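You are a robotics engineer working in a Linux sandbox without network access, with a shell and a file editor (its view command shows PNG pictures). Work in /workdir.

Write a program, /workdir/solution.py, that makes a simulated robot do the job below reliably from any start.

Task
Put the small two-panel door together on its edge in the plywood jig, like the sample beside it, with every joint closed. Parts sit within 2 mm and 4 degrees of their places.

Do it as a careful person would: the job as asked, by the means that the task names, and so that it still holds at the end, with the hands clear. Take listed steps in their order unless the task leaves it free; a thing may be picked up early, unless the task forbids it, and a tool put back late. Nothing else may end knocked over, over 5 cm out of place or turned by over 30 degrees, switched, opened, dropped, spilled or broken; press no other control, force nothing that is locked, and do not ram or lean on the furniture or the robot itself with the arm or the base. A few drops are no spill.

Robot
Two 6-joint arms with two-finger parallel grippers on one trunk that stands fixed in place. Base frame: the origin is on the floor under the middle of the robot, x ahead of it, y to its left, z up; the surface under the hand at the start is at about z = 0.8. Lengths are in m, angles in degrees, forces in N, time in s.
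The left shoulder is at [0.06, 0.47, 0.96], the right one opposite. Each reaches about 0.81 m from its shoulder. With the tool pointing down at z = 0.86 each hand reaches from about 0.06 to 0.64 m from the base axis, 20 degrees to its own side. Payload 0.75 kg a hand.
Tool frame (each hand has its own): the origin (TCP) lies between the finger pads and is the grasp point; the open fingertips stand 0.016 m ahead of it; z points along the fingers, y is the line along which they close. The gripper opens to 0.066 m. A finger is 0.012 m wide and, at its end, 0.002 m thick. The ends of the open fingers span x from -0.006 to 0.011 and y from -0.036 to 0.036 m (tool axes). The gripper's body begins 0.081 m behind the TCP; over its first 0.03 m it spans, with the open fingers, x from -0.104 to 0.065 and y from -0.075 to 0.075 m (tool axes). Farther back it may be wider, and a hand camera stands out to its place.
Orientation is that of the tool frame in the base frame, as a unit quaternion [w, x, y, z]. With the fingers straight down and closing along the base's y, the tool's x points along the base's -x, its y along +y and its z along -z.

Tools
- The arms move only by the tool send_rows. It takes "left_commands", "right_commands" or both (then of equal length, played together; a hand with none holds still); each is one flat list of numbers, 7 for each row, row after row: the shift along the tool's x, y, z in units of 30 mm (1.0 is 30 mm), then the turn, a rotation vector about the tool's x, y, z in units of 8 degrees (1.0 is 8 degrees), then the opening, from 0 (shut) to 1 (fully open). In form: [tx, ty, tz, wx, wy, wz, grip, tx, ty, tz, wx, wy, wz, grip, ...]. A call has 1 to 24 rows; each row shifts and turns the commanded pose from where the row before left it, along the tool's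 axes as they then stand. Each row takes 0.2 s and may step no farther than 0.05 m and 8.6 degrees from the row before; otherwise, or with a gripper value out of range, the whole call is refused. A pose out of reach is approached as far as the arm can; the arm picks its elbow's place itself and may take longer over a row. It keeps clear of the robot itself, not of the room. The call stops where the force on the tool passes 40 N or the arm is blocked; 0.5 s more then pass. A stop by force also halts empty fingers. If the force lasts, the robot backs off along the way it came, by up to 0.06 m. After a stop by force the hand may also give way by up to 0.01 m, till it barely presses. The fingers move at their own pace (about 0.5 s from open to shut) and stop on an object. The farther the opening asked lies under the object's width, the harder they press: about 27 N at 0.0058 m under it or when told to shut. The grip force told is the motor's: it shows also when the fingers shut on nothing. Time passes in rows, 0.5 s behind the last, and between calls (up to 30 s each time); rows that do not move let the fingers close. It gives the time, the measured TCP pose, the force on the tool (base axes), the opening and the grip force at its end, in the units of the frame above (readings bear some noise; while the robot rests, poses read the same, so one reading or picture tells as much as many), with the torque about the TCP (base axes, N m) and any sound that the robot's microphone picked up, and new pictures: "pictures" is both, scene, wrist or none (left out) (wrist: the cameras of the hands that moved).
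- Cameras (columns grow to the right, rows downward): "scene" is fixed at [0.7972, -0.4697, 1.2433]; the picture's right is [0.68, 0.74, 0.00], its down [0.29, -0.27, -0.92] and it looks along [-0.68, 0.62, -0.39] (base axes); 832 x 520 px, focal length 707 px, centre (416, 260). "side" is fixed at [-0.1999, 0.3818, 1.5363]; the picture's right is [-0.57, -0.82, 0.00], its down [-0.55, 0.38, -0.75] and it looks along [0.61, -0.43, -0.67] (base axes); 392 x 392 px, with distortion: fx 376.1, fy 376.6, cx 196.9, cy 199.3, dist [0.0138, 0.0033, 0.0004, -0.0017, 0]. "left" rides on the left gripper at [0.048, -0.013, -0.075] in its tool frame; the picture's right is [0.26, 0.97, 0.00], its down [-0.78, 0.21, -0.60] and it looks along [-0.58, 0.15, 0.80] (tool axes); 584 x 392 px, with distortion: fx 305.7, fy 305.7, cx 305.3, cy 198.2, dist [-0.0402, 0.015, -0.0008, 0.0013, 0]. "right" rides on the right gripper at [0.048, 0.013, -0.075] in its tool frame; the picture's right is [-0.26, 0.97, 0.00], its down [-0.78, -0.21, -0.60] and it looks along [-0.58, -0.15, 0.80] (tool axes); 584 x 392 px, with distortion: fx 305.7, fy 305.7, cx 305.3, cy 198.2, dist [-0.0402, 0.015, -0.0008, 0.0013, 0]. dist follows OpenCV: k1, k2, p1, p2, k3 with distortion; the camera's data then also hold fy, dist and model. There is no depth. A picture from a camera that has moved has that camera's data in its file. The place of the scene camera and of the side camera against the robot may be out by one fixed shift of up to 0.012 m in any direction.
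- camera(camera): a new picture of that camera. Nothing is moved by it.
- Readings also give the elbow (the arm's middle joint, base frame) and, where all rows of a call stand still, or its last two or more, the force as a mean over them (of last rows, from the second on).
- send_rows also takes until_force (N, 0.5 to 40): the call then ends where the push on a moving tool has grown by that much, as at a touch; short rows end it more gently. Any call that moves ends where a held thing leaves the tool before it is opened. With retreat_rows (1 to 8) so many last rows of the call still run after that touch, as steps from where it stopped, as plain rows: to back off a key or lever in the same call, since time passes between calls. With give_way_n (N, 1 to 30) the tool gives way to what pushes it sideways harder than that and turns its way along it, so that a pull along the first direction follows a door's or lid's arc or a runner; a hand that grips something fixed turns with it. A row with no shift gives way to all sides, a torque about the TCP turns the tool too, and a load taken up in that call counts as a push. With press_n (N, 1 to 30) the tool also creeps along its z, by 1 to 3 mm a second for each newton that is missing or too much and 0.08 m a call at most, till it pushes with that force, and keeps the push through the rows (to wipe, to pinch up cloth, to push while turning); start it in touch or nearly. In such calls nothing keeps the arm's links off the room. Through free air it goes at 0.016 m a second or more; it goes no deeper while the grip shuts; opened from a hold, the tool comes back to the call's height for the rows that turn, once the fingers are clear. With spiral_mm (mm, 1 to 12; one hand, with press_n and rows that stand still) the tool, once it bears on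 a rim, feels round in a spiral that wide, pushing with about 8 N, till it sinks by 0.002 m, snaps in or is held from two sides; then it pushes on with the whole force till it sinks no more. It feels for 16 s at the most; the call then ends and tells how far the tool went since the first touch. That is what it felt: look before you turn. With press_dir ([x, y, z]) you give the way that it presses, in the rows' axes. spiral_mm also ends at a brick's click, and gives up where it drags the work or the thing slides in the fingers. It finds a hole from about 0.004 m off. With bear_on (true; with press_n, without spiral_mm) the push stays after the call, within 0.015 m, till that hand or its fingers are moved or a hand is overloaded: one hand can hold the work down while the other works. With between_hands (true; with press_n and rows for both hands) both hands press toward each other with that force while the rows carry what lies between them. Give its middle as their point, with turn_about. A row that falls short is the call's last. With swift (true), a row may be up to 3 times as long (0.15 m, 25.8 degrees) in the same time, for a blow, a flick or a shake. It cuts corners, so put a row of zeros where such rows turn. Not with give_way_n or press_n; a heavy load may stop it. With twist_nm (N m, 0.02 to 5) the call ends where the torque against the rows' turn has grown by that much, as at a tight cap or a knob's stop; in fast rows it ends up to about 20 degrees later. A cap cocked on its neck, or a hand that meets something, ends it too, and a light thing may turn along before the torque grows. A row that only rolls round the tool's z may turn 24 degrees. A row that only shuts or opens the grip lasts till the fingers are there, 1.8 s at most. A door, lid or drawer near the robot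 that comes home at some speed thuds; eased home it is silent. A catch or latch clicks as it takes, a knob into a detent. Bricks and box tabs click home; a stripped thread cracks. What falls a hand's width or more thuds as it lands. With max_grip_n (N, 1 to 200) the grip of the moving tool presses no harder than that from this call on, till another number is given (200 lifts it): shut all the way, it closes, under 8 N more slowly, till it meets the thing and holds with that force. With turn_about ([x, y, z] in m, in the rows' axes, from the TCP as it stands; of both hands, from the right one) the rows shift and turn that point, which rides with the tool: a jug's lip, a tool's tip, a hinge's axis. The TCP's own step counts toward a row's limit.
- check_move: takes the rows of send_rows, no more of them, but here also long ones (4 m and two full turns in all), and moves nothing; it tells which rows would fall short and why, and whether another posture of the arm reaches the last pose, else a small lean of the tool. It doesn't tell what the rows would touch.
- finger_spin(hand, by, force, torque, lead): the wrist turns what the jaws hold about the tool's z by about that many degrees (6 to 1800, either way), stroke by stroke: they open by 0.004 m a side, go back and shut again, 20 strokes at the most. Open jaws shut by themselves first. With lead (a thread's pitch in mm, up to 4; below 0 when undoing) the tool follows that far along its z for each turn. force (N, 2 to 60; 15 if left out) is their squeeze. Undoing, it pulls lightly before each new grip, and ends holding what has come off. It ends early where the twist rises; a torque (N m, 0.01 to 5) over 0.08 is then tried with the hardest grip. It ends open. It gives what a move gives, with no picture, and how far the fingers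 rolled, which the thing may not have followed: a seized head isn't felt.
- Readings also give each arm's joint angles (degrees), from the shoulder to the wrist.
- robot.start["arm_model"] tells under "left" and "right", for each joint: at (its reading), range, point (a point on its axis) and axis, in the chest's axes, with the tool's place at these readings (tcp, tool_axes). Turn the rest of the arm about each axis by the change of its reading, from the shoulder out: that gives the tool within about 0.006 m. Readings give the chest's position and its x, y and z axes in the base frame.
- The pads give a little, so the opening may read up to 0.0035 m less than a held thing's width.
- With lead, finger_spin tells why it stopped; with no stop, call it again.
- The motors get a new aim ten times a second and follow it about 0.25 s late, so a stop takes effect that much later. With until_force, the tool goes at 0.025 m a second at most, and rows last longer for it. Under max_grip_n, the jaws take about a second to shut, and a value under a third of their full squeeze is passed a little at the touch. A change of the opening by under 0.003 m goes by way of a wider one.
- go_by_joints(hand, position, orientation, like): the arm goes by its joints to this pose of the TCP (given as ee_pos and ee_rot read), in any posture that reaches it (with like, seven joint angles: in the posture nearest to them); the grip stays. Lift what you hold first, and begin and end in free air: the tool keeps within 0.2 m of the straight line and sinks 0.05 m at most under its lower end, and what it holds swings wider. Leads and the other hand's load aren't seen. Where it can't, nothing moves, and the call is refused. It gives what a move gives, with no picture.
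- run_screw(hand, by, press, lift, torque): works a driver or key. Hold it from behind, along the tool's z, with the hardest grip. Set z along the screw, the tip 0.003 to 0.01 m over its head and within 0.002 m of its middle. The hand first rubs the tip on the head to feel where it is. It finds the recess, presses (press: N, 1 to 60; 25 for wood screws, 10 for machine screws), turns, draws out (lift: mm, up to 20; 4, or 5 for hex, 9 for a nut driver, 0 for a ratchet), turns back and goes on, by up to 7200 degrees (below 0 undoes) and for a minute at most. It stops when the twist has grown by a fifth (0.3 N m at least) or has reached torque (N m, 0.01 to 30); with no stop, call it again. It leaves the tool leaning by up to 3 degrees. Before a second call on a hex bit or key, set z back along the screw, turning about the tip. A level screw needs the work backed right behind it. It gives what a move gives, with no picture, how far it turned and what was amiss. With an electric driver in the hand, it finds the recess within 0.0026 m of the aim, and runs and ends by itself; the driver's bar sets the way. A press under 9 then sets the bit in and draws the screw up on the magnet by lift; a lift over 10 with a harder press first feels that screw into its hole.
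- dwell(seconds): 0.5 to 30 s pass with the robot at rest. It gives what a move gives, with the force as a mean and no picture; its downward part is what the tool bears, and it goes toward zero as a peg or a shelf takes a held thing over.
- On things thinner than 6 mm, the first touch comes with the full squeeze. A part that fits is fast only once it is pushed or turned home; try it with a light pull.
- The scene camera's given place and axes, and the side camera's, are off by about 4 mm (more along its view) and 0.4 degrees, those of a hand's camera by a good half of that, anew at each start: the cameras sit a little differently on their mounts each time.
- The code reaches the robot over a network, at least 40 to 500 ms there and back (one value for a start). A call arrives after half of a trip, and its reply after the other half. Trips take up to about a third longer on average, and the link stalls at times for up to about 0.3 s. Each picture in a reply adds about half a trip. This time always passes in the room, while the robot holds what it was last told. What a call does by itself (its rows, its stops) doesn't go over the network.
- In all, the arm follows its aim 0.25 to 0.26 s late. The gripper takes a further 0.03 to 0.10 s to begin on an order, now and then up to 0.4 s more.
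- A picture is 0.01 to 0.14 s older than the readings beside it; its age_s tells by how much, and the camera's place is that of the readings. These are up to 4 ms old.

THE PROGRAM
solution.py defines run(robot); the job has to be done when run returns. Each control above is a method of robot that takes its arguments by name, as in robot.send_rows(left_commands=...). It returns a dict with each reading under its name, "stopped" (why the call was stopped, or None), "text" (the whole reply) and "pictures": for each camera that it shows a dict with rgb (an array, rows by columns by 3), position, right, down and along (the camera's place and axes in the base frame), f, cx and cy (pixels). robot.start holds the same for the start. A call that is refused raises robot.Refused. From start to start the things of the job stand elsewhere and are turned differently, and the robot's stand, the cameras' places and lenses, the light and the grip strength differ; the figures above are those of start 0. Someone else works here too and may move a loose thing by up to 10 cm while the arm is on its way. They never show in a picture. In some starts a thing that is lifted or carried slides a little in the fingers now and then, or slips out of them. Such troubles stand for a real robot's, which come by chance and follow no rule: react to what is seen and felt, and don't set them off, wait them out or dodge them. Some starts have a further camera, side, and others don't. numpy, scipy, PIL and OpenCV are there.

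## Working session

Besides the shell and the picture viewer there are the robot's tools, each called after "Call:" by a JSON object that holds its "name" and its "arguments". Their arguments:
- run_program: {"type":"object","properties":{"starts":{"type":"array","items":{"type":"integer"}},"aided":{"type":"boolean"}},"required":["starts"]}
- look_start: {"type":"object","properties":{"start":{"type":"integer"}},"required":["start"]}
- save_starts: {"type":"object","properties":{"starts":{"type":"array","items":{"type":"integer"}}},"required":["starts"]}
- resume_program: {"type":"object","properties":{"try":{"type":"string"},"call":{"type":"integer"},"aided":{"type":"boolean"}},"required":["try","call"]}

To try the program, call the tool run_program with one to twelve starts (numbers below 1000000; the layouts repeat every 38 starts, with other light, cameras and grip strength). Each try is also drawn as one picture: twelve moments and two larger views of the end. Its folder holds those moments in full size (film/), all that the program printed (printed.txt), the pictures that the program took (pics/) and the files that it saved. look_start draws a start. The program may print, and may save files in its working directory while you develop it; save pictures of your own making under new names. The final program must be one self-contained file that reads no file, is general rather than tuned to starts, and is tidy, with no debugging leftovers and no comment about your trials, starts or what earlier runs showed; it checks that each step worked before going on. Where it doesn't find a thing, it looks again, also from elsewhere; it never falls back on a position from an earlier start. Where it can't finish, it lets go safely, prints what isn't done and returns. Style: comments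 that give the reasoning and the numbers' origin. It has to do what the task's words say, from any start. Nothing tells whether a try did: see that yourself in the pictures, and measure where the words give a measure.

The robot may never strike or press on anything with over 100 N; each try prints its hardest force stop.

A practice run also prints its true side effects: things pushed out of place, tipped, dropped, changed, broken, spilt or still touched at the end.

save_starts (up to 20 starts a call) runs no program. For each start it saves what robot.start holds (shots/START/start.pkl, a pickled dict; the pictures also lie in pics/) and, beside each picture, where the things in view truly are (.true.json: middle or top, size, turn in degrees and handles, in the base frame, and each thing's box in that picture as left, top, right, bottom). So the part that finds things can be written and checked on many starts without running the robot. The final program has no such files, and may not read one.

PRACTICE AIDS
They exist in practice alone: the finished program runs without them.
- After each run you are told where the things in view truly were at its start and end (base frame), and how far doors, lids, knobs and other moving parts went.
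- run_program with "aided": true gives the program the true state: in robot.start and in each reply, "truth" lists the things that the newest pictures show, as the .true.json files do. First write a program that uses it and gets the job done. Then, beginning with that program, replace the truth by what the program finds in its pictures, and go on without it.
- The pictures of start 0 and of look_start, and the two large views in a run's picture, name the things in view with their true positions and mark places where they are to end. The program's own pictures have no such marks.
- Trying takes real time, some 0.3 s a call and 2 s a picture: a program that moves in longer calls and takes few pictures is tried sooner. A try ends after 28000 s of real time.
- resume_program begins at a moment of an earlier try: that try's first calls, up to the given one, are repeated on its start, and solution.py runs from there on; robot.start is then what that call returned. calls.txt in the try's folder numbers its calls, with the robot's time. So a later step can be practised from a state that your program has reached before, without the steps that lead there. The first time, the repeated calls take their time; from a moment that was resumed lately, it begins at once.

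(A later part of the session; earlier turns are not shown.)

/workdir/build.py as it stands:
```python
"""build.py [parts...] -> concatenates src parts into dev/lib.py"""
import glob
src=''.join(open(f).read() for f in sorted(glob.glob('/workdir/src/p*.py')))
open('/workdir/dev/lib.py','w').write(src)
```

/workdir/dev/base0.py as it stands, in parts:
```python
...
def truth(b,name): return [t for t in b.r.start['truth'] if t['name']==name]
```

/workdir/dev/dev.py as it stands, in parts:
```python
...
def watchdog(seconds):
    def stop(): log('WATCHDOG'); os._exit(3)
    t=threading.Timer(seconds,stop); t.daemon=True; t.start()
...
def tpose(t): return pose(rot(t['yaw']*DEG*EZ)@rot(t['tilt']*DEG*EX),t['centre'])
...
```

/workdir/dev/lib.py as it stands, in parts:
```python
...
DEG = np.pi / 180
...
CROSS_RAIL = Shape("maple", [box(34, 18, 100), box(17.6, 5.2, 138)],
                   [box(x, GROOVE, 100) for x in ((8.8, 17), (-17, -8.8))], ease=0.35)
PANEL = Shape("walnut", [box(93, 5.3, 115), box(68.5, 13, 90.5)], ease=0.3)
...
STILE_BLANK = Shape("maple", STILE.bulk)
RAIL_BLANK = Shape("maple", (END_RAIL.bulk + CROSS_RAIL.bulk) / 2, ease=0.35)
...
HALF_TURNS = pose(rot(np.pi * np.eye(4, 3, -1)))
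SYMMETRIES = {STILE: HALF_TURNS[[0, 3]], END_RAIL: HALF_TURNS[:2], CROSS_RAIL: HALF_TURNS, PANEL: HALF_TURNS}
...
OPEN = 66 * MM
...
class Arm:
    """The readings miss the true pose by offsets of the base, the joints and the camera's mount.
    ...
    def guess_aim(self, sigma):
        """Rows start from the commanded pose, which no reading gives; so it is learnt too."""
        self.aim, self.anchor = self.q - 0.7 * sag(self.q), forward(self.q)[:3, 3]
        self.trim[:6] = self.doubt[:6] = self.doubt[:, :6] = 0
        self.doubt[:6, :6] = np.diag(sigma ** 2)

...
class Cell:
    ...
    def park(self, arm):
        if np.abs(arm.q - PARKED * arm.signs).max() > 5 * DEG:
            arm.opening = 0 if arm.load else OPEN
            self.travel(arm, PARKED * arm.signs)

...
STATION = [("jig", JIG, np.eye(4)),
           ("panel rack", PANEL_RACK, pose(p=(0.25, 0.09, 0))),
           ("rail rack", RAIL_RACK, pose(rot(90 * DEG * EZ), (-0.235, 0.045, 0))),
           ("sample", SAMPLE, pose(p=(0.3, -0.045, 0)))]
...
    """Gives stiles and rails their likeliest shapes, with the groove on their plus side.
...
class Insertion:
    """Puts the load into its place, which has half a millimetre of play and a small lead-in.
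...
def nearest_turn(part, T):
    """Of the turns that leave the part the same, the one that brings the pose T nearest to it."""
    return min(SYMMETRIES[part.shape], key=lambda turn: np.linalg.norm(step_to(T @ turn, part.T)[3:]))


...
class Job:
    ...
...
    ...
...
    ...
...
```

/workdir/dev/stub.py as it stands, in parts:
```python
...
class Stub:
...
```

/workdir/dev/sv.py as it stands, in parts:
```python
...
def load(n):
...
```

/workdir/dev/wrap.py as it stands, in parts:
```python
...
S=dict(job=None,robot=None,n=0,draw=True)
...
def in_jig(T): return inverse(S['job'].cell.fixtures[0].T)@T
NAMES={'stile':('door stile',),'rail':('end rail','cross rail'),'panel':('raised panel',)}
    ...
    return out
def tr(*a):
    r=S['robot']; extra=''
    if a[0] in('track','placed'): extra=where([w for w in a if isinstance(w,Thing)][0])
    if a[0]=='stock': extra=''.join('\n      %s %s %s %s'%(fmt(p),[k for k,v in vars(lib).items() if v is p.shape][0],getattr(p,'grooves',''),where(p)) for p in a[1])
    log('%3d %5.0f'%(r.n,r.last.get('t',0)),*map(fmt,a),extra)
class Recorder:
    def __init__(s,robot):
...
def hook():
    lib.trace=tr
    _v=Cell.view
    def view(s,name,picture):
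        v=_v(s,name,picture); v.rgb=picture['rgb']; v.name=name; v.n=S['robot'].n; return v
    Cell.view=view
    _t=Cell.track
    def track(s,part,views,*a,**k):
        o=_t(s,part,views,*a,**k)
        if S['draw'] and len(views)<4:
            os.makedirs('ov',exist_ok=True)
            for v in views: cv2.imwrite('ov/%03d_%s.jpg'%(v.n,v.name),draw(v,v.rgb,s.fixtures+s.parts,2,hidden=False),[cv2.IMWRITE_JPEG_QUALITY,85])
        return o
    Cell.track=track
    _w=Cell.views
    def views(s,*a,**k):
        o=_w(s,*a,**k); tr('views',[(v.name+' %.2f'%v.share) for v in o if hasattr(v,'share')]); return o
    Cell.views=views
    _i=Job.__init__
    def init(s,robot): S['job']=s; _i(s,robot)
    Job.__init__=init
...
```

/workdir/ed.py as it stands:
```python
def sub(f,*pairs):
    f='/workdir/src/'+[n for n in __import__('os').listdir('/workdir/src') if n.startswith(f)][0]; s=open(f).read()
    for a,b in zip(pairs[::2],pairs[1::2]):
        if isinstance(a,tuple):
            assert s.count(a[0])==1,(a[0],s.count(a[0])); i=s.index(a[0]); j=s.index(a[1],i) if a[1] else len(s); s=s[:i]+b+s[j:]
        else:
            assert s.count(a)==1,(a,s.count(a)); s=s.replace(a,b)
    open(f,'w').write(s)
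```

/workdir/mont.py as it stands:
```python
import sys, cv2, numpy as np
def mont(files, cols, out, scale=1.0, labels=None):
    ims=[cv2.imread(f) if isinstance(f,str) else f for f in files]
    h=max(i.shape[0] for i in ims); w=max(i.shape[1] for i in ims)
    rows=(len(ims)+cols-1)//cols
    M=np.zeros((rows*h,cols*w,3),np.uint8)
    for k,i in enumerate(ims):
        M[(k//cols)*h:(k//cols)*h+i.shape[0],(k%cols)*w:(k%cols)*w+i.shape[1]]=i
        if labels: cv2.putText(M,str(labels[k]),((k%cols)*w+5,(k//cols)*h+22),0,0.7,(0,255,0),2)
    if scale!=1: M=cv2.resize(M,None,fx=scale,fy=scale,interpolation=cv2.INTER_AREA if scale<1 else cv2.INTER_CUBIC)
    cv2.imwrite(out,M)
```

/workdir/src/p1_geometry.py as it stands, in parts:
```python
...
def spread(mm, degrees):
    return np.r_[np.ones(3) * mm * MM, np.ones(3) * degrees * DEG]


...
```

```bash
            cost, seat, part, (arm, G, width), blocking = min(options, key=lambda option: option[0])
            if np.isfinite(cost):
                break
        else:
            # No hand gets at it; the part that lies nearest may be what hinders it.
            blocking = sorted((other for other in loose if other is not part and not other.snug),
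                              key=lambda other: distance(apply(other.T, other.shape.skin), [part.solid], 1).min())[:1]
        trace("plan", seat.name, part, cost, arm and arm.side, blocking)
        if blocking:
            return self.take_away(max(blocking, key=lambda other: other.T[2, 3]))
        if arm is None:
            raise Setback(f"no hand gets at the {part.name}")
        self.chances = 2
        return pick_up(cell, arm, part, G, width, self.lift_for(part))

    def plain_grasps(self, part, count):
        """The best few ways to take hold of the part, wherever it is to go: cost, arm, grasp, width."""
        for lenient in (0, 2):
            starts = [(cost, arm, G, width) for arm in self.cell.arms for G, width, cost in zip(*some(
                grasps(part.shape), self.taking_costs(arm, part, lenient), count, self.cell.rng))]
            if starts:
                return sorted(starts, key=lambda start: start[0])
        raise Setback(f"no hand gets at the {part.name}")

    # ---- Doing it

    def take_away(self, part):
        """Picks up a part that is in the way, if possible so that it can be put down as it is held."""
        _, arm, G, width = min(self.plain_grasps(part, 5), key=lambda start: start[0] + min(
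            10, resting_place(self.cell, start[1], part, *start[2:])[0]))
        self.chances = 0
        pick_up(self.cell, arm, part, G, width, self.lift_for(part))

    def put_away(self, arm):
        """Lays the load on the bench. A panel goes back into its rack: flat, no hand could take it."""
        cell, part = self.cell, arm.load
        if part.shape is PANEL:
            return self.deliver(arm, [slot for slot in (FAR_SLOT, NEAR_SLOT) if not any(
                self.is_begun(other, slot) for other in cell.parts if other is not part)])
        for _ in range(3):
            cost, *place = resting_place(cell, arm, part, inverse(part.local), arm.width)
            if np.isfinite(cost):
                return put_down(cell, arm, *place)
            hand_over(cell, arm, some(grasps(part.shape), grasps(part.shape).costs, 200, cell.rng))
            arm = arm.mate
        raise Setback(f"no place is found for the {part.name}")

    def identify(self, arm):
        """Makes sure which part the load is, and which way round."""
        for look in range(4):
            if arm.load not in sort_parts(self.cell):
                return
            arm.load.grooves = arm.load.grooves.clip(-2 - 3 * look, 2 + 3 * look)
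            show_side(self.cell, arm, (1, -1)[(np.abs(arm.load.grooves) + self.cell.rng.random(2)).argmin()])
        sort_parts(self.cell)

    def deliver(self, arm, seats):
        """Puts the load into one of these seats, by way of the other hand if need be."""
        part = arm.load
        for _ in range(4):
            held = Grasps(inverse(part.local)[None], np.array([arm.width]), None)
            costs = np.array([self.placing_costs(arm, part, seat, held, lenient=2)[:, 0] for seat in seats])
            trace("deliver", arm.side, [seat.name for seat in seats], costs.ravel())
            if np.isfinite(costs.min()):
                seat, turn = np.unravel_index(costs.argmin(), costs.shape)
                return self.insert(arm, seats[seat], SYMMETRIES[part.shape][turn], begun=False)
            hand_over(self.cell, arm, self.onward(arm.mate, part, seats))
            arm = arm.mate
        raise Setback(f"no hand can bring the {part.name} to its place")

    def settle(self, part, seat):
        """Takes hold of a part that stands in its seat but isn't home, and eases it home."""
        trace("plan", "settle", seat.name, part)
        if self.will_do(part, seat):
            self.seated[seat], part.snug = part, True
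            return
        self.redone[seat] += 1
        _, arm, G, width = self.plain_grasps(part, 1)[0]
        self.cell.park(arm.mate)
        close_on(self.cell, arm, part, G, width)
        self.chances = 1
        self.insert(arm, seat, nearest_turn(part, self.place_of(seat)), begun=True)

    def insert(self, arm, seat, turn, begun):
        cell, part = self.cell, arm.load
        neighbours = [other for below, other in self.seated.items() if below.stage == min(seat.stage - 1, 1)]
        insertion = Insertion(cell, arm, seat, lambda: self.place_of(seat) @ turn, neighbours)
        insertion.run(begun)
        let_go(arm)
        self.assume_in(part, seat, turn)
        if not cell.still_there(part, cell.look(*insertion.lookers)):
            raise Setback(f"the {seat.name} has not stayed in its place")
        if seat in SEATS and self.will_do(part, seat):
            self.seated[seat] = part
        trace("placed", seat.name, part, seat in self.seated)

    def next_step(self):
        """Does whatever is due; gives False when nothing is."""
        cell = self.cell
        holder = next((arm for arm in cell.arms if arm.load), None)
        if holder:
            self.chances -= 1
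            if self.chances >= 0:
                self.identify(holder)
            seats = [seat for seat in self.open_seats() if seat.shape is holder.load.shape]
            if seats and self.chances >= 0:
                self.deliver(holder, seats)
            else:
                self.put_away(holder)
        elif self.unsure:
            self.take_stock(whole_bench(cell))
            self.unsure = False
        elif self.open_seats():
            self.inspected = False
            self.advance(self.open_seats())
        elif not self.inspected:
            self.take_stock(round_the_door(cell))
            self.inspected = True
        else:
            return False
        return True

    def work(self):
        """A clean job takes 16 steps; a dozen setbacks mean that it will not get done."""
        setbacks = 0
        for _ in range(80):
            try:
                if not self.next_step():
                    return
            except Setback as setback:
                print(f"Setback: {setback}.")
                trace("SETBACK", setback)
                withdraw(self.cell)
                self.unsure, setbacks = True, setbacks + 1
                if setbacks > 12:
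                    return

    def finish(self):
        """Leaves the hands empty and clear, and says what is not done."""
        cell = self.cell
        for arm in cell.arms * 2:
            try:
                if arm.load:
                    self.put_away(arm)
            except Setback:
                withdraw(cell)
        for arm in cell.arms:
            with contextlib.suppress(Setback):
                if arm.load:
                    lower_and_let_go(arm)
                cell.park(arm)
        missing = [seat.name for seat in SEATS if seat not in self.seated or not self.is_home(self.seated[seat], seat)]
        print(f"Not done; not in place: {', '.join(missing)}." if missing else "The door is together.")


def run(robot):
    job = Job(robot)
    try:
        job.begin()
    except Setback as setback:
        print(f"Nothing is done: {setback}.")
        return
    job.work()
    job.finish()
EOF
cat > /tmp/e1.py <<'EOF'
import sys; sys.path.insert(0,'/workdir')
from ed import sub
sub('p1','import collections\n','import collections\nimport contextlib\n',
 '''def trace(*words):
    pass
''','''def trace(*words):
    pass
''')
sub('p3','''class Thing(Frame):
    def __init__(self, belief, name, shape, T, sigma):
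        super().__init__(belief, T, sigma)
        self.name, self.shape, self.blank = name, shape, shape
''','''class Thing(Frame):
    """A fixture or a part. A `snug` part stands in a slot; for `grooves` see weigh_grooves."""

    def __init__(self, belief, name, shape, T, sigma):
        super().__init__(belief, T, sigma)
        self.name, self.shape, self.blank = name, shape, shape
        self.snug, self.grooves = False, np.zeros(2)
''')
sub('p4','''        points = gripper_points(self.gap)
        return points if self.load is None else np.r_[points, apply(self.load.local, self.load.shape.skin)]
''','''        if self.load is None:
            return gripper_points(min(self.opened, self.opening))
        return np.r_[gripper_points(self.gap), apply(self.load.local, self.load.shape.skin)]
''')
sub('p5','''        self.fixtures, self.parts, self.furniture = [], [], [(ROOM, np.eye(4))]
        self.spare = itertools.cycle([Frame(self.belief, np.eye(4), spread(0, 0)) for _ in range(16)])
''','''        self.fixtures, self.parts, self.lost, self.furniture = [], [], [], [(ROOM, np.eye(4))]
        self.spare = itertools.cycle([Frame(self.belief, np.eye(4), spread(0, 0)) for _ in range(20)])
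''','''    def solids(self):
        return [thing.solid for thing in self.fixtures + self.parts]
''','''    def lose(self, part):
        self.parts.remove(part)
        self.lost.append(part)
        part.put(np.eye(4), spread(0, 0))
        part.shape, part.snug, part.grooves = part.blank, False, np.zeros(2)

    def solids(self, *left_out):
        return [thing.solid for thing in self.fixtures + self.parts if thing not in left_out]
''',
('        lead = 0.08 if dark else 0.03','    def views(self'),'''        lead, enough = (0.08, 0.92) if dark else (0.03, 0.83)
        facing = max(abs(unit(view.T[:3, 3] - part.T[:3, 3]) @ part.T[:3, 1]) for view in views)
        saved, best = self.belief.save(), (part.shape.least - lead, None)
        for size in (1,) if dark and facing < 0.45 else (1, 3, 6):
            part.fade(1, modes * size)
            share = self.match(part, [(view, part) for view in views], 0)
            trace("size", size, share)
            if share > best[0] + lead:
                best = share, self.belief.save()
            self.belief.restore(saved)
            if best[0] > enough:
                break
        self.belief.restore(best[1] or saved)
        trace("track", part, best[0], best[1] is not None, self.coloured(part, views))
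        return best[1] is not None

    def coloured(self, part, views):
        """The share of the part's place that has its wood's colour; all if little is in sight."""
        X = apply(part.T, part.shape.core)
        odds = np.concatenate([view.colour_odds(part.shape.wood)[view.pixel(view.project(X))[1]]
                               [view.sees(X, self.solids(part))] for view in views])
        return np.mean(odds > -0.7) if len(odds) > 8 else 1.0

    def confirm(self, part, views, modes):
        """Whether the part is still there: by its edges, or where those are unclear by its colour."""
        if self.track(part, views, modes):
            return True
        part.fade(1, modes)
        return self.coloured(part, views) > 0.85

    def still_there(self, part, views):
        """Checks on a part that no hand holds. In a slot it can hardly do more than lean."""
        if not part.snug:
            return self.track(part, views, spread(1, 1))
        along = part.T[:3, 0] * 0.6 * DEG
        lean = np.r_[np.cross(along, (part.T[2, 3] - BENCH) * EZ), along]
        return self.confirm(part, views, np.r_[np.diag(spread(0.3, 0.2)), [lean]])

''')
sub('p6',('    if not find_station(cell, cell.view("scene", cell.robot.start','    cell.furniture.append((OTHER_WORK'),
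'''    if not find_station(cell, cell.view("scene", cell.robot.start["pictures"]["scene"])):
        # The hands may hide it; they go up and back, which needs no map, and look for it too.
        for arm in cell.arms:
            arm.follow([PARKED * arm.signs])
        if not any(find_station(cell, cell.snapshot(name)) for name in cell.cameras):
            raise Setback("the jig is not to be seen")
''','''    return cell.match(cell.scene, [(view, thing)''','''    return cell.match(view.camera, [(view, thing)''',
'''    return views + [cell.view("scene", cell.robot.camera(camera="scene")["pictures"]["scene"])]
''','''    return views + [cell.snapshot("scene")]
''',
('def whole_bench(cell):',None),'''def targets(cell, left, right):
    """A survey's plan from places for each hand, in the jig's axes and in millimetres."""
    return [(arm, apply(cell.fixtures[0].T, np.array([place]) * MM)[0])
            for arm, places in zip(cell.arms, (left, right)) for place in places]


def whole_bench(cell):
    """All the places where parts usually lie, each hand from the jig on; then far-off known parts."""
    plan = targets(cell, [(60, 20, 20), (130, 70, 20), (100, 0, 20), (0, 90, 20)],
                   [(-60, 40, 20), (-20, 80, 20), (-190, 70, 20), (-280, 80, 20), (-300, 40, 20)])
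    far = [part.T[:3, 3] for part in cell.parts
           if min(np.linalg.norm(part.T[:3, 3] - target) for _, target in plan) > 0.15]
    return plan + [(cell.left if target[1] > 0 else cell.right, target) for target in far[:3]]


def outskirts(cell):
    """Where a part may have been moved or fallen to: all round the usual places."""
    return targets(cell, [(260, 150, 20), (80, 190, 20), (130, -70, 20), (-20, -70, 20)],
                   [(-130, -70, 20), (-120, 190, 20), (-330, 170, 20), (-420, 30, 20)])


def round_the_door(cell):
    return targets(cell, [(50, 0, 110)], [(-50, 0, 110)])
''')
sub('p5','''    def match(self, frame''','''    def snapshot(self, name):
        return self.view(name, self.robot.camera(camera=name)["pictures"][name])

    def match(self, frame''')
sub('p7',('def find_parts(cell, views, wanted):','        if not todo:\n            continue'),'''def find_parts(cell, views):
    """Searches the views for the lost parts."""
    for shape in [STILE_BLANK, RAIL_BLANK, PANEL] * 3:
        todo = [part for part in cell.lost if part.blank is shape]
''','''            part.shape, part.grooves = shape, np.zeros(2)
''','','''                wanted.remove(todo.pop(0))''','''                cell.lost.remove(todo.pop(0))''',
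'''    for (n, side), view in itertools.product(enumerate((1, -1)), views):''','''    for (n, side), view in itertools.product(enumerate((1, -1)), views if part.blank is not PANEL else ()):''',
('def sort_parts(parts):',None),'''def sort_parts(cell):
    """Gives stiles and rails their likeliest shapes, with the groove on their plus side.

    Of the three rails one has two grooves. Returns the parts that are not 99 % certain.
    """
    parts = [part for part in cell.parts + cell.lost if part.blank is not PANEL]
    crossness = np.array([np.exp(-np.logaddexp(*-part.grooves)) * (part.blank is RAIL_BLANK) for part in parts])
    doubted = []
    for part, cross in zip(parts, crossness / crossness.sum()):
        if part in cell.lost:
            continue
        if part.grooves[1] > part.grooves[0]:
            part.local = part.local @ pose(rot(np.pi * (EX if part.blank is STILE_BLANK else EZ)))
            part.grooves = part.grooves[::-1]
        part.shape = STILE if part.blank is STILE_BLANK else \\
            CROSS_RAIL if part is parts[crossness.argmax()] else END_RAIL
        if (cross if part.shape is CROSS_RAIL else (1 - cross) / (1 + np.exp(-np.ptp(part.grooves)))) < 0.99:
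            doubted.append(part)
    return doubted
''')
sub('p8',('def some(choice','    held = inverse(part.local)'),'''def cheapest(costs, count):
    k = np.argsort(costs)[:count]
    return k[np.isfinite(costs[k])]


def some(choice, costs, count, rng):
    """Up to `count` of the cheaper grasps, with these costs; chance keeps them varied."""
    k = cheapest(costs + rng.uniform(0, 1, len(costs)), count)
    return Grasps(choice.poses[k], choice.widths[k], costs[k])


def free_poses(cell, count):
    """Random poses for a part in the free air between the arms, over the bench."""
    return pose(Rotation.random(count, cell.rng).as_matrix(),
                cell.rng.uniform((0.27, -0.2, 0.93), (0.42, 0.15, 1.1), (count, 3)))


def resting_place(cell, arm, part, G, width):
    """A free patch of the bench for a stile or rail in the grasp G: cost, tool pose and part's pose.

    A part that is held askew is let go leaning, with one edge on the bench.
    """
    count, rng, corners = 2500, cell.rng, part.shape.corners
    faces = CUBE[np.abs(CUBE[:, 2, part.shape.half.argmax()]) < 0.5]
    lying = pose(rot(rng.uniform(0, 2 * np.pi, (count, 1)) * EZ) @ faces[rng.integers(len(faces), size=count)],
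                 rng.uniform((0.24, -0.45, 0), (0.5, 0.25, 0), (count, 3)))
    lying = moved(lying, (BENCH - apply(lying, corners)[..., 2].min(1))[:, None] * EZ)
    room = np.minimum(distance(apply(lying, part.shape.skin), cell.obstacles(part)[1:]).min(1),
                      apply(lying, corners)[..., 0].min(1) - BENCH_EDGE)
    lying, room = np.repeat(lying[room > 12 * MM], 3, 0), np.repeat(room[room > 12 * MM], 3)
    if not len(lying):
        return np.inf, None, None
    leaning = nudge(lying, rng.normal(size=(len(room), 6)) * [0, 0, 0, 1, 1, 0] * rng.choice([0, 8, 20], (len(room), 1)) * DEG)
    drop = BENCH - apply(leaning, corners)[..., 2].min(1)
    tool = moved(leaning, drop[:, None] * EZ) @ G
    cost = reach_cost(cell, arm, part, tool, np.full(len(room), width), 40 * MM) \\
        + 4 * np.exp(-room / (20 * MM)) + drop / (4 * MM) + 3 * np.linalg.norm(lying[:, :2, 3] - (0.33, -0.1), axis=1)
    return cost.min(), tool[cost.argmin()], lying[cost.argmin()]


def meeting(cell, giver, part, G):
    """Joint readings of the giver at which its mate can take the part with the grasp G."""
    taker, T = giver.mate, free_poses(cell, 12000)
''','    for k in np.argsort(cost)[:min(300, np.isfinite(cost).sum())]:','    for k in cheapest(cost, 300):')
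sub('p7','faces = Rotation.create_group("O").as_matrix()[rng.integers(24, size=count)]','faces = CUBE[rng.integers(len(CUBE), size=count)]')
sub('p1','# The turns that leave a part looking the same.\n','# The turns that leave a cube, and those that leave a part, looking the same.\nCUBE = Rotation.create_group("O").as_matrix()\n')
sub('p9','def withdraw(cell):','''def lower_and_let_go(arm):
    """The last resort: goes straight down until the arm is held up, and lets go there."""
    for _ in range(20):
        height = arm.T[2, 3]
        arm.slide(moved(arm.T, -20 * MM * EZ), pace=6 * MM, free=False)
        if arm.T[2, 3] > height - 8 * MM:
            break
    let_go(arm)


def withdraw(cell):''')
EOF
python /tmp/e1.py && python build.py && cat dev/stub.py dev/dev.py dev/t10.py; python -m pyflakes dev/lib.py
```

```text
"""Kinematic stand-in for smoke tests: python stub.py START"""
import sys,os; sys.path.insert(0,'/workdir'); from dev import *
class Stub:
    Refused=RuntimeError
    def __init__(s,n):
        s.start=pickle.load(open(f'/workdir/shots/{n}/start.pkl','rb')); s.o=dict(s.start); s.n=0; s.t=0
    def camera(s,camera): return s.start
    def send_rows(s,pictures=None,**kw):
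        s.n+=1; s.o=dict(s.o,stopped=None,text=''); s.t+=1+.2*max(len(v)//7 for v in kw.values())
        s.o['pictures']={h:s.start['pictures'][h] for h in ('left','right') if pictures and h+'_commands' in kw}|({'scene':s.start['pictures']['scene']} if pictures=='both' else {})
        for h,y in(('left',.47),('right',-.47)):
            T=pose(Rotation.from_quat(np.roll(s.o[h+'_ee_rot'],-1)).as_matrix(),s.o[h+'_ee_pos'])
            for r in np.reshape(kw.get(h+'_commands',[]),(-1,7)):
                assert np.linalg.norm(r[:3])*30<=50 and np.linalg.norm(r[3:6])*8<=8.6,r
                T=T@pose(rot(r[3:6]*8*DEG),r[:3]*.03); s.o[h+'_finger_gap']=r[6]*OPEN
            s.o[h+'_ee_pos']=T[:3,3]; s.o[h+'_ee_rot']=np.roll(Rotation.from_matrix(T[:3,:3]).as_quat(),1)
            s.o[h+'_joint angles']=np.insert(joints_for(moved(T,[-.06,-y,-.96]))/DEG*([-1,1,1,-1,1,-1] if y>0 else 1),2,0)
        return s.o
if __name__=='__main__':
    os.makedirs('/tmp/stub',exist_ok=True); os.chdir('/tmp/stub'); import solution; r=Stub(sys.argv[1]); solution.run(r); print('calls',r.n,'t',r.t)
"""Development helpers: recording, truth, drawing."""
import pickle, numpy as np, cv2, sys, time
np.set_printoptions(linewidth=220,suppress=True,precision=2)
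sys.path.insert(0,'/workdir')
from mont import mont
import lib
from lib import *
U=np.array([1e3,1e3,1e3,57.3,57.3,57.3])
def log(*a): print(*a,file=open('log.txt','a'))
import os, threading
def watchdog(seconds):
    def stop(): log('WATCHDOG'); os._exit(3)
    t=threading.Timer(seconds,stop); t.daemon=True; t.start()
class Rec:
    def __init__(s,robot,limit=600): watchdog(limit); s.robot=robot; s.start=robot.start; s.calls=[]; s.Refused=robot.Refused; s.truth=robot.start.get('truth')
    def __getattr__(s,name):
        def f(**kw):
            o=getattr(s.robot,name)(**kw); s.calls.append((name,kw,o)); s.last=o
            if o.get('truth'): s.truth=o['truth']
            return o
        return f
    def save(s): pickle.dump((s.start,s.calls),open('rec.pkl','wb'))
KIND={'door stile':STILE,'end rail':END_RAIL,'cross rail':CROSS_RAIL,'raised panel':PANEL,'sample door':SAMPLE}
def tpose(t): return pose(rot(t['yaw']*DEG*EZ)@rot(t['tilt']*DEG*EX),t['centre'])
def truth_things(bl,truth):
    x,y,_=[t for t in truth if t['name']=='sample door'][0]['centre']; R=rot(90*DEG*EZ); flat=np.array([2*MM,2*MM,0,0,0,.5*DEG])
    fx=[Thing(bl,'jig',JIG,pose(R,[x-.045,y-.3,.8]),flat*0),Thing(bl,'prack',PANEL_RACK,pose(R,[x-.135,y-.05,.8]),flat),Thing(bl,'rrack',RAIL_RACK,pose(p=[x-.09,y-.535,.8]),flat),Thing(bl,'sample',SAMPLE,pose(R,[x,y,.8]),flat)]
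    parts=[Thing(bl,t['name'],KIND[t['name']],tpose(t),spread(1,1)) for t in truth if t['name'] in KIND and t['name']!='sample door']
    return fx,parts
def draw(view,rgb,things,scale=2,solids=None,hidden=True):
    im=rgb[...,::-1].copy()
    if hidden: im[view.hidden,0]=np.minimum(im[view.hidden,0],200)+40
    im=cv2.resize(im,None,fx=scale,fy=scale,interpolation=cv2.INTER_CUBIC); solids=solids or [t.solid for t in things]
    for t in things:
        for p in view.outline(t.shape,t.T,solids,4)[2]: dot(im,p,scale)
    return im
def dot(im,p,scale,c=(0,255,0),r=6): cv2.circle(im,tuple(np.round(((p+.5)*scale-.5)*8).astype(int)),r,c,-1,cv2.LINE_AA,3)
def seeded(robot,cls=None,views=5):
    """cell with things from the truth, arms calibrated"""
    c=(cls or Cell)(robot); c.fixtures,c.parts=truth_things(c.belief,robot.start['truth']); j=c.fixtures[0].T[:3,3]
    c.furniture.append((np.array([box((102,600),(-231,415),(0,31)),box((120,200),(-785,-245),(0,34)),box((235,600),2000,(0,150))]),pose(p=j)))
    for n in('scene','left','right'):
        v=c.view(n,robot.start['pictures'][n]); log(n,c.match(v.camera,[(v,t) for t in c.fixtures],.65))
    for a in c.arms: c.park(a)
    for a in c.arms:
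        seen=[a.q]
        for k in range(views):
            Q=c.viewpoints(a,j+[0,0.05*(1 if a.side=='left' else -1),0.03],0.22,0.35,0.049)
            q=Q[np.argmax(np.linalg.norm(Q[:,None]-np.array(seen),axis=-1).min(1))]; seen.append(q)
            c.travel(a,q,margin=0.045); v=c.look(a)
            log(a.side,len(Q),q/DEG,'err',(a.q-q)/DEG,'bias',a.bias/DEG)
            for p in c.parts: c.track(p,v,spread(0,0))
        c.park(a)
    return c
def tr(robot,thing):
    ts=[t for t in robot.truth if t['name']==thing.name]
    if not ts: return None
    t=min(ts,key=lambda t:np.linalg.norm(t['centre']-thing.T[:3,3])); return t['centre'],t['yaw'],t['tilt'],t['foot_top_z']
def est(thing):
    T=thing.T; return T[:3,3].round(4).tolist(),round(np.degrees(np.arctan2(T[1,0],T[0,0])),1),round(np.degrees(np.arccos(T[2,2])),1)
import os; os.environ['OPENBLAS_NUM_THREADS']='1'
from sv import *
rows=[]
for n in sys.argv[1:]:
    c,V,truth=load(n)
    for v in V: v.bench_light=170
    mk=lambda name,s:Thing(c.belief,name,s,np.eye(4),spread(0,0))
    for y in(-.028,.028):
        p=mk('panel',PANEL); p.put(c.fixtures[1].T@pose(p=[0,y,.0615]),spread(1.5,1.5)); c.parts.append(p)
    ps=[round(c.match(p,[(v,p) for v in V],.6),2) for p in c.parts]
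    wanted=[mk('stile',STILE_BLANK) for _ in range(2)]+[mk('rail',RAIL_BLANK) for _ in range(3)]
    lib.trace=lambda *a:0; find_parts(c,V,wanted)
    tj=[t for t in truth if 'panel' in t['name']]; off=np.r_[c.fixtures[0].T[:2,3]-[np.mean([t['centre'][0] for t in tj])+.09,tj[0]['centre'][1]-.25],0]
    for p in c.parts[2:]:
        t=min(truth,key=lambda t:np.linalg.norm(p.T[:3,3]-off-t['centre'])); G=tpose(t)
        def tr_(tag,part,side,name,width,ratio,cnt,facing):
            has=(p.T[:3,2]@G[:3,2]*side>0) if p.name=='stile' else (t['name']=='cross rail' or p.T[:3,0]@G[:3,0]*side>0)
            rows.append((int(n),c.parts.index(p),side,has,name=='scene',width,ratio,cnt,facing))
        lib.trace=tr_; weigh_grooves(c,p,V); p.truth=t
    for v in V: v.__dict__.pop('to_edge',None)
    c.spare=[next(c.spare) for _ in range(16)]; pickle.dump((c,V,off),open(f'/tmp/found{n}.pkl','wb'))
np.save(f'/tmp/g{sys.argv[1]}.npy',np.array(rows,float))
python3.13: No module named pyflakes
```

```bash
cd /workdir; cat > dev/mock.py <<'EOF'
"""Logic and planning test with vision switched off: python mock.py STARTS [-v] [-fP]  (P: chance of a failure)"""
import os; os.environ['OPENBLAS_NUM_THREADS']='1'
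from dev import *
from stub import Stub
watchdog(560)
V_='-v' in sys.argv; PF=float(([a[2:] for a in sys.argv if a.startswith('-f')]+[0])[0]); RN=np.random.default_rng(1)
def fmt(w):
    if isinstance(w,Thing): return w.name
    if isinstance(w,list): return str([fmt(x) for x in w])
    return '%.2f'%w if isinstance(w,float) else str(w)
lib.trace=lambda *a:(V_ or a[0] in('plan','deliver','observer')) and print('  ',*map(fmt,a))
Cell.views=lambda s,r,least=0:[]; Cell.track=lambda *a:RN.random()>=PF; Cell.coloured=lambda *a:0; Insertion.doubt=lambda s:0.0006
def read(s,reply,_r=Arm.read):
    _r(s,reply)
    if getattr(s,'opening',1)==0: s.gap=s.w
Arm.read=read
_c=lib.close_on
def close_on(cell,arm,part,G,w): arm.w=w-.0007; _c(cell,arm,part,G,w)
lib.close_on=close_on
_s=lib.show_side
def show_side(cell,arm,side):
    q=arm.q; _s(cell,arm,side); print('   shown',side,(arm.q-q)/DEG); arm.load.grooves=np.array([9.,9. if arm.load.shape is CROSS_RAIL else -9.])
lib.show_side=show_side
lib.SAG*=0; lib.FRICTION*=0
for n in [a for a in sys.argv[1:] if a[0]!='-']:
    c,V,off=pickle.load(open(f'/tmp/found{n}.pkl','rb')); r=Stub(n); c.robot=r; c.spare=itertools.cycle(c.spare); c.lost=[]
    for a in c.arms: a.robot=r; a.opened=OPEN; a.read(r.start); a.guess_aim(spread(0,0)); a.doubt*=0
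    for f in c.fixtures: f.shape=[s for nm,s,_ in STATION if nm==f.name][0]
    for p in c.parts: p.blank=p.shape={'stile':STILE_BLANK,'rail':RAIL_BLANK,'panel':PANEL}[p.name]; p.snug=p.name=='panel'; p.grooves=np.zeros(2)
    for p in c.parts[2:]:
        G=tpose(p.truth); k=2 if p.name=='stile' else 0; s=p.T[:3,k]@G[:3,k]
        p.grooves=np.array([9.,3.]) if p.truth['name']=='cross rail' else np.array([9.,-3.])[::int(np.sign(s))]
    sort_parts(c); j=Job(r); j.cell=c
    def survey(cell,plan):
        for a in cell.arms: cell.park(a)
        return []
    lib.survey=survey; lib.find_parts=lambda *a:0; Cell.still_there=lambda s,p,v:sys._getframe(1).f_code.co_name=='take_stock' or RN.random()>=PF
    t0=time.process_time(); print('start',n); j.work(); j.finish()
    print(' done',len(j.seated),'calls',r.n,'t %.0f cpu %.0f'%(r.t,time.process_time()-t0),flush=True)
EOF
python - <<'EOF'
s=open('/workdir/dev/wrap.py').read()
a=s.index("    _w=Cell.views"); b=s.index("    _i=Job.__init__")
s=s[:a]+s[b:]
s=s.replace("""    r=S['robot']; extra=''
""","""    r=S['robot']; extra=''
    if a[0]=='size': S.setdefault('sizes',[]).append('%.2f'%a[2]); return
    if a[0]=='track': a=(a[0],a[1],'/'.join(S.pop('sizes',[])),'' if a[3] else 'LOST','col',float(a[4]))
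    if a[0]=='groove': extra=groove_truth(a[1],a[2])
""")
s=s.replace("def tr(*a):","""def groove_truth(part,side):
    ts=[t for t in (S['robot'].last.get('truth') or []) if t['name'] in NAMES[part.name]]
    if not ts or S.get('jig') is None: return ''
    T=S['jig']@in_jig(part.T); t=min(ts,key=lambda t:np.linalg.norm(T[:3,3]-t['centre']))
    return 'TRUE %s yaw %s tilt %s axis %s'%(t['name'],t['yaw'],t['tilt'],side*T[:3,2 if part.name=='stile' else 0])
def tr(*a):""")
open('/workdir/dev/wrap.py','w').write(s)
EOF
cd dev; (timeout 570 python mock.py 0 1 5 > /tmp/m1.txt 2>&1 &  timeout 570 python mock.py 2 9 21 > /tmp/m2.txt 2>&1; wait); cut -c1-170 /tmp/m1.txt /tmp/m2.txt
```

```text
start 0
   plan bottom stile stile 0.61 left []
   deliver left ['bottom stile'] [0.16 0.48]
   observer 4.54 94 [-196.01 -112.31  124.41]
   plan cross rail rail 0.53 left []
   deliver left ['cross rail'] [ inf  inf  inf 0.23]
   observer 3.01 116 [-265.24 -113.49  115.26]
   plan left rail rail 1.96 left []
   deliver left ['left rail', 'right rail'] [ inf 0.62  inf  inf]
   observer 2.36 92 [ -44.24 -253.15  167.69]
   plan right rail rail 13.53 left []
   deliver left ['right rail'] [inf inf]
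   deliver right ['right rail'] [0.06  inf]
   observer 4.57 138 [-197.34  -27.     18.45]
   plan left panel panel 0.55 left []
   deliver left ['left panel', 'right panel'] [0.31  inf  inf  inf  inf  inf  inf  inf]
   observer 5.61 150 [-218.93  -45.27    9.73]
   plan right panel panel 2.25 left []
   deliver left ['right panel'] [1.42  inf  inf  inf]
   observer 5.18 150 [-219.72   12.38   24.38]
   plan top stile stile 0.19 left []
   deliver left ['top stile'] [0.09  inf]
   observer 5.49 150 [-177.26 -125.62   19.65]
The door is together.
 done 7 calls 165 t 457 cpu 18
start 1
   plan bottom stile stile 0.55 right []
   deliver right ['bottom stile'] [0.33 0.1 ]
   observer 3.00 78 [ -3.71 247.38 191.1 ]
   plan cross rail rail 0.87 right []
   deliver right ['cross rail'] [0.25  inf  inf  inf]
   observer 2.84 14 [107.32 185.68 242.13]
   plan left rail rail 1.49 right []
   deliver right ['left rail', 'right rail'] [ inf 0.55  inf  inf]
   observer 2.42 3 [ 33.76 185.56 249.96]
   plan right rail rail 2.22 right []
   deliver right ['right rail'] [ inf 1.54]
   observer 2.17 28 [-43.04 257.87 179.09]
   plan right panel panel 1.19 right []
   deliver right ['left panel', 'right panel'] [ inf  inf  inf  inf 0.76  inf  inf  inf]
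   observer 5.07 150 [-199.78   11.63   35.3 ]
   plan left panel panel 2.64 left []
   deliver left ['left panel'] [1.81  inf  inf  inf]
   observer 5.14 150 [-196.24  -47.05   42.59]
   plan top stile stile 0.23 right []
   deliver right ['top stile'] [ inf 0.07]
   observer 3.86 150 [ -1.89 266.78  69.5 ]
The door is together.
 done 7 calls 147 t 409 cpu 16
start 5
   plan bottom stile stile 4.62 left ['rail']
   plan bottom stile stile 0.58 left []
   deliver left ['bottom stile'] [0.16 0.14]
   observer 4.51 80 [  -2.52 -278.1    66.89]
   plan right rail rail 1.31 right []
   deliver right ['left rail', 'right rail'] [ inf  inf 0.51  inf]
   observer 5.76 59 [ 67.99 166.09  70.38]
   plan cross rail rail 1.33 right []
   deliver right ['cross rail'] [ inf  inf 0.68  inf]
   observer 3.67 31 [ 10.72 165.14 178.55]
   plan left rail rail 3.79 right []
   deliver right ['left rail'] [inf inf]
   deliver left ['left rail'] [ inf 0.03]
   observer 4.65 50 [-203.92  -60.74   64.06]
   plan left panel panel 0.43 left []
   deliver left ['left panel', 'right panel'] [0.24  inf  inf  inf  inf  inf  inf  inf]
   observer 5.71 150 [-210.92  -20.23    8.57]
   plan right panel panel 1.97 left []
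   deliver left ['right panel'] [ inf  inf  inf 1.19]
   observer 5.20 150 [-203.91  -53.86   39.53]
   plan top stile stile 0.20 left []
   deliver left ['top stile'] [0.1 inf]
   observer 5.10 148 [   2.01 -256.1     3.06]
The door is together.
 done 7 calls 179 t 508 cpu 18
start 2
   plan bottom stile stile 4.52 right ['rail']
   plan bottom stile stile 0.52 right []
   deliver right ['bottom stile'] [0.17 0.15]
   observer 3.77 53 [-248.47   47.21  118.55]
   plan cross rail rail 1.48 right []
   deliver right ['cross rail'] [ inf 0.86  inf  inf]
   observer 1.66 29 [ 14.34 204.11 214.91]
   plan right rail rail 1.65 right []
   deliver right ['left rail', 'right rail'] [ inf  inf  inf 0.99]
   observer 1.18 42 [-140.58  210.17   51.07]
   plan left rail rail 3.88 right []
   deliver right ['left rail'] [1.92  inf]
   observer 2.14 26 [ 40.24  58.98 259.43]
   plan right panel panel 0.70 right []
   deliver right ['left panel', 'right panel'] [0.26  inf  inf  inf 0.12  inf  inf  inf]
   observer 5.68 150 [-184.36   84.62   22.2 ]
   plan left panel panel 1.46 right []
   deliver right ['left panel'] [0.47  inf  inf  inf]
   observer 5.82 150 [-217.45    7.15   18.66]
   plan top stile stile 0.11 right []
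   deliver right ['top stile'] [0.12 0.03]
   observer 4.32 150 [-197.06   80.95   35.76]
The door is together.
 done 7 calls 165 t 467 cpu 20
start 9
   plan bottom stile stile 4.59 right ['rail']
   plan bottom stile stile 0.57 right []
   deliver right ['bottom stile'] [0.2  0.51]
   observer 3.51 35 [-234.29   55.06  110.69]
   plan cross rail rail 1.39 right []
   deliver right ['cross rail'] [0.87  inf  inf  inf]
   observer 3.15 26 [143.86 173.64 220.57]
   plan left rail rail 1.54 right []
   deliver right ['left rail', 'right rail'] [0.72  inf  inf  inf]
   observer 3.11 8 [103.14  45.33 239.83]
   plan right rail rail 1.63 right []
   deliver right ['right rail'] [ inf 0.96]
   observer 3.19 32 [127.24 246.1  168.73]
   plan left panel panel 0.92 left []
   deliver left ['left panel', 'right panel'] [0.69  inf  inf  inf  inf  inf  inf  inf]
   observer 5.64 150 [-197.02  -19.58   37.57]
   plan right panel panel 2.95 right []
   deliver right ['right panel'] [1.14  inf  inf  inf]
   observer 4.98 150 [-188.11   80.99   45.45]
   plan top stile stile 0.14 right []
   deliver right ['top stile'] [ inf 0.07]
   observer 3.76 150 [-173.88   25.7     6.41]
The door is together.
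 done 7 calls 164 t 461 cpu 20
start 21
   plan bottom stile stile 4.56 left ['rail']
   plan bottom stile stile 0.55 left []
   deliver left ['bottom stile'] [0.14 0.3 ]
   observer 4.56 132 [-246.43  -80.89   96.19]
   plan right rail rail 1.24 right []
   deliver right ['left rail', 'right rail'] [ inf  inf 0.52  inf]
   observer 4.12 33 [110.63 181.82 134.52]
   plan cross rail rail 1.36 right []
   deliver right ['cross rail'] [ inf  inf  inf 0.66]
   observer 3.00 12 [110.86  66.96 239.1 ]
   plan left rail rail 7.71 right []
   deliver right ['left rail'] [inf inf]
   deliver left ['left rail'] [ inf 0.06]
   observer 5.16 72 [-259.96  -25.29   47.1 ]
   plan left panel panel 0.43 left []
   deliver left ['left panel', 'right panel'] [ inf  inf  inf 0.27  inf  inf  inf  inf]
   observer 5.56 150 [-181.99 -101.91    8.26]
   plan right panel panel 1.87 left []
   deliver left ['right panel'] [ inf  inf  inf 1.08]
   observer 5.18 150 [-226.71   54.25   48.19]
   plan top stile stile 0.19 left []
   deliver left ['top stile'] [0.07  inf]
   observer 5.15 150 [-195.79 -105.84   78.6 ]
The door is together.
 done 7 calls 178 t 502 cpu 18
```

```bash
cd /workdir; python - <<'EOF'
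from ed import sub
sub('pa','min(SYMMETRIES[part.shape], key','min(SYMMETRIES.get(part.shape, HALF_TURNS), key')
EOF
python build.py; cd dev; (timeout 570 python mock.py 0 3 4 -f0.12 > /tmp/m1.txt 2>&1 &  timeout 570 python mock.py 22 37 11 7 -f0.2 > /tmp/m2.txt 2>&1; wait); grep -v -E "observer|deliver" /tmp/m1.txt /tmp/m2.txt -h| cut -c1-150 
```

```text
start 0
   plan bottom stile stile 0.61 left []
   plan cross rail rail 0.53 left []
   plan left rail rail 1.96 left []
   plan right rail rail 13.53 left []
Setback: the rail is not to be made out in the hand.
   plan left panel panel 0.49 left []
Setback: the panel is not where it was.
   plan left panel panel 0.51 left []
   plan right panel panel 2.21 left []
Setback: the right panel has not stayed in its place.
   plan settle right panel panel
   plan top stile stile 0.23 left []
The door is together.
 done 7 calls 188 t 533 cpu 18
start 3
   plan bottom stile stile 0.54 right []
Setback: the stile is not where it was.
   plan bottom stile stile 0.48 right []
   plan right rail rail 1.31 right []
Setback: the rail did not come up as it should.
   plan right rail rail 1.39 right []
   plan cross rail rail 1.51 right []
Setback: the cross rail has not stayed in its place.
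   plan settle cross rail rail
   plan left rail rail 6.90 right []
   plan left panel panel 1.13 right []
   plan right panel panel 1.65 right []
   plan top stile stile 0.16 right []
The door is together.
 done 7 calls 168 t 481 cpu 18
start 4
   plan bottom stile stile 0.56 right []
   plan right rail rail 1.25 right []
Setback: the right rail has not stayed in its place.
   plan settle right rail rail
   plan cross rail rail 4.23 right []
   plan left rail rail 9.42 right []
   plan right panel panel 1.06 right []
   plan left panel panel 2.10 left []
   plan top stile stile 0.19 right []
Setback: the stile is not to be made out in the hand.
The door is together.
 done 7 calls 193 t 546 cpu 14
start 22
   plan bottom stile stile 4.52 right ['rail']
Setback: the rail is not where it was put down.
   plan bottom stile stile 0.51 right []
   plan left rail rail 1.28 right []
Setback: the rail is not where it was.
   plan left rail rail 1.33 right []
   plan cross rail rail 1.45 right []
   plan right rail rail 2.53 right []
Setback: the rail is not where it was.
   plan right rail rail 2.69 right []
   plan right panel panel 1.27 right []
Setback: the right panel has not stayed in its place.
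   plan settle right panel panel
   plan left panel panel 2.78 left []
   plan top stile stile 0.22 right []
The door is together.
 done 7 calls 180 t 506 cpu 17
start 37
   plan bottom stile stile 0.61 right []
   plan cross rail rail 0.16 right []
Setback: the rail is not where it was.
   plan cross rail rail 0.15 right []
Setback: the rail did not come up as it should.
   plan cross rail rail 0.15 right []
Setback: the rail is not to be made out in the hand.
   plan left rail rail 0.74 right []
   plan right rail rail 2.39 right []
Setback: the rail did not come up as it should.
   plan right rail rail 2.25 right []
   plan right panel panel 1.14 right []
   plan left panel panel 5.28 left []
   plan top stile stile 0.27 right []
Setback: the stile did not come up as it should.
   plan top stile stile 0.24 right []
Setback: the stile did not come up as it should.
   plan top stile stile 0.23 right []
The door is together.
 done 7 calls 224 t 656 cpu 20
start 11
   plan bottom stile stile 0.75 left []
   plan cross rail rail 0.91 right []
   plan right rail rail 2.12 right []
Setback: the rail is not to be made out in the hand.
Setback: the rail is not to be made out in the hand.
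   plan right rail rail 1.65 right []
   plan left rail rail 6.05 left []
Setback: the rail did not come up as it should.
   plan left rail rail 6.02 left []
Setback: the rail is not to be made out in the hand.
Setback: the rail is not to be made out in the hand.
   plan left rail rail 2.02 left []
Setback: the rail is not where it was.
   plan left rail rail 2.03 left []
Setback: the rail did not come up as it should.
   plan left rail rail 2.01 left []
Setback: the rail is not to be made out in the hand.
   plan left panel panel 1.10 left []
   plan right panel panel 4.76 left []
Setback: the panel is not where it was.
   plan top stile stile 0.35 left []
Setback: the stile is not where it was.
   plan top stile stile 0.43 left []
Setback: the top stile has not stayed in its place.
   plan settle top stile stile
The door is together.
 done 7 calls 295 t 851 cpu 19
start 7
   plan bottom stile stile 0.53 right []
Setback: the stile is not where it was.
   plan bottom stile stile 0.60 right []
Setback: the stile is not where it was.
   plan bottom stile stile 0.57 right []
Setback: the bottom stile has not stayed in its place.
   plan settle bottom stile stile
   plan left rail rail 1.66 right []
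Setback: the rail is not where it was.
   plan left rail rail 1.72 right []
   plan right rail rail 2.26 right []
Setback: the rail is not where it was.
   plan right rail rail 2.36 right []
Setback: the right rail has not stayed in its place.
   plan settle right rail rail
   plan cross rail rail 2.99 right []
Setback: the rail is not where it was.
   plan cross rail rail 2.95 right []
Setback: the rail did not come up as it should.
   plan cross rail rail 2.94 right []
Setback: the rail did not come up as it should.
   plan cross rail rail 2.93 right []
Setback: the rail did not come up as it should.
   plan cross rail rail 2.97 right []
Setback: the rail did not come up as it should.
   plan cross rail rail 3.05 right []
Setback: the rail is not where it was.
   plan cross rail rail 3.03 right []
Setback: the rail is not where it was.
Not done; not in place: cross rail, left panel, right panel, top stile.
 done 3 calls 122 t 376 cpu 18
```

```bash
cd /workdir; cat > solution.py <<'EOF'
import sys; sys.path.insert(0,'/workdir/dev')
import wrap
def run(robot): wrap.run(robot,1500)
EOF
rm -rf /tmp/stub; cd dev; timeout 100 python stub.py 3 2>&1 | tail -5; tail -5 /tmp/stub/log.txt | cut -c1-200; grep -c . /tmp/stub/log.txt
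```

```text
 87     0 candidate rail 0.35 [562.01 184.92 897.96] 
 87     0 candidate rail 0.32 [580.48 227.47 903.3 ] 
 87     0 candidate rail 0.00 [596.41 264.73 896.97] 
 87     0 candidate rail 0.00 [510.27 258.23 915.34] 
 87     0 candidate rail 0.00 [577.71 229.91 881.03] 
265
```

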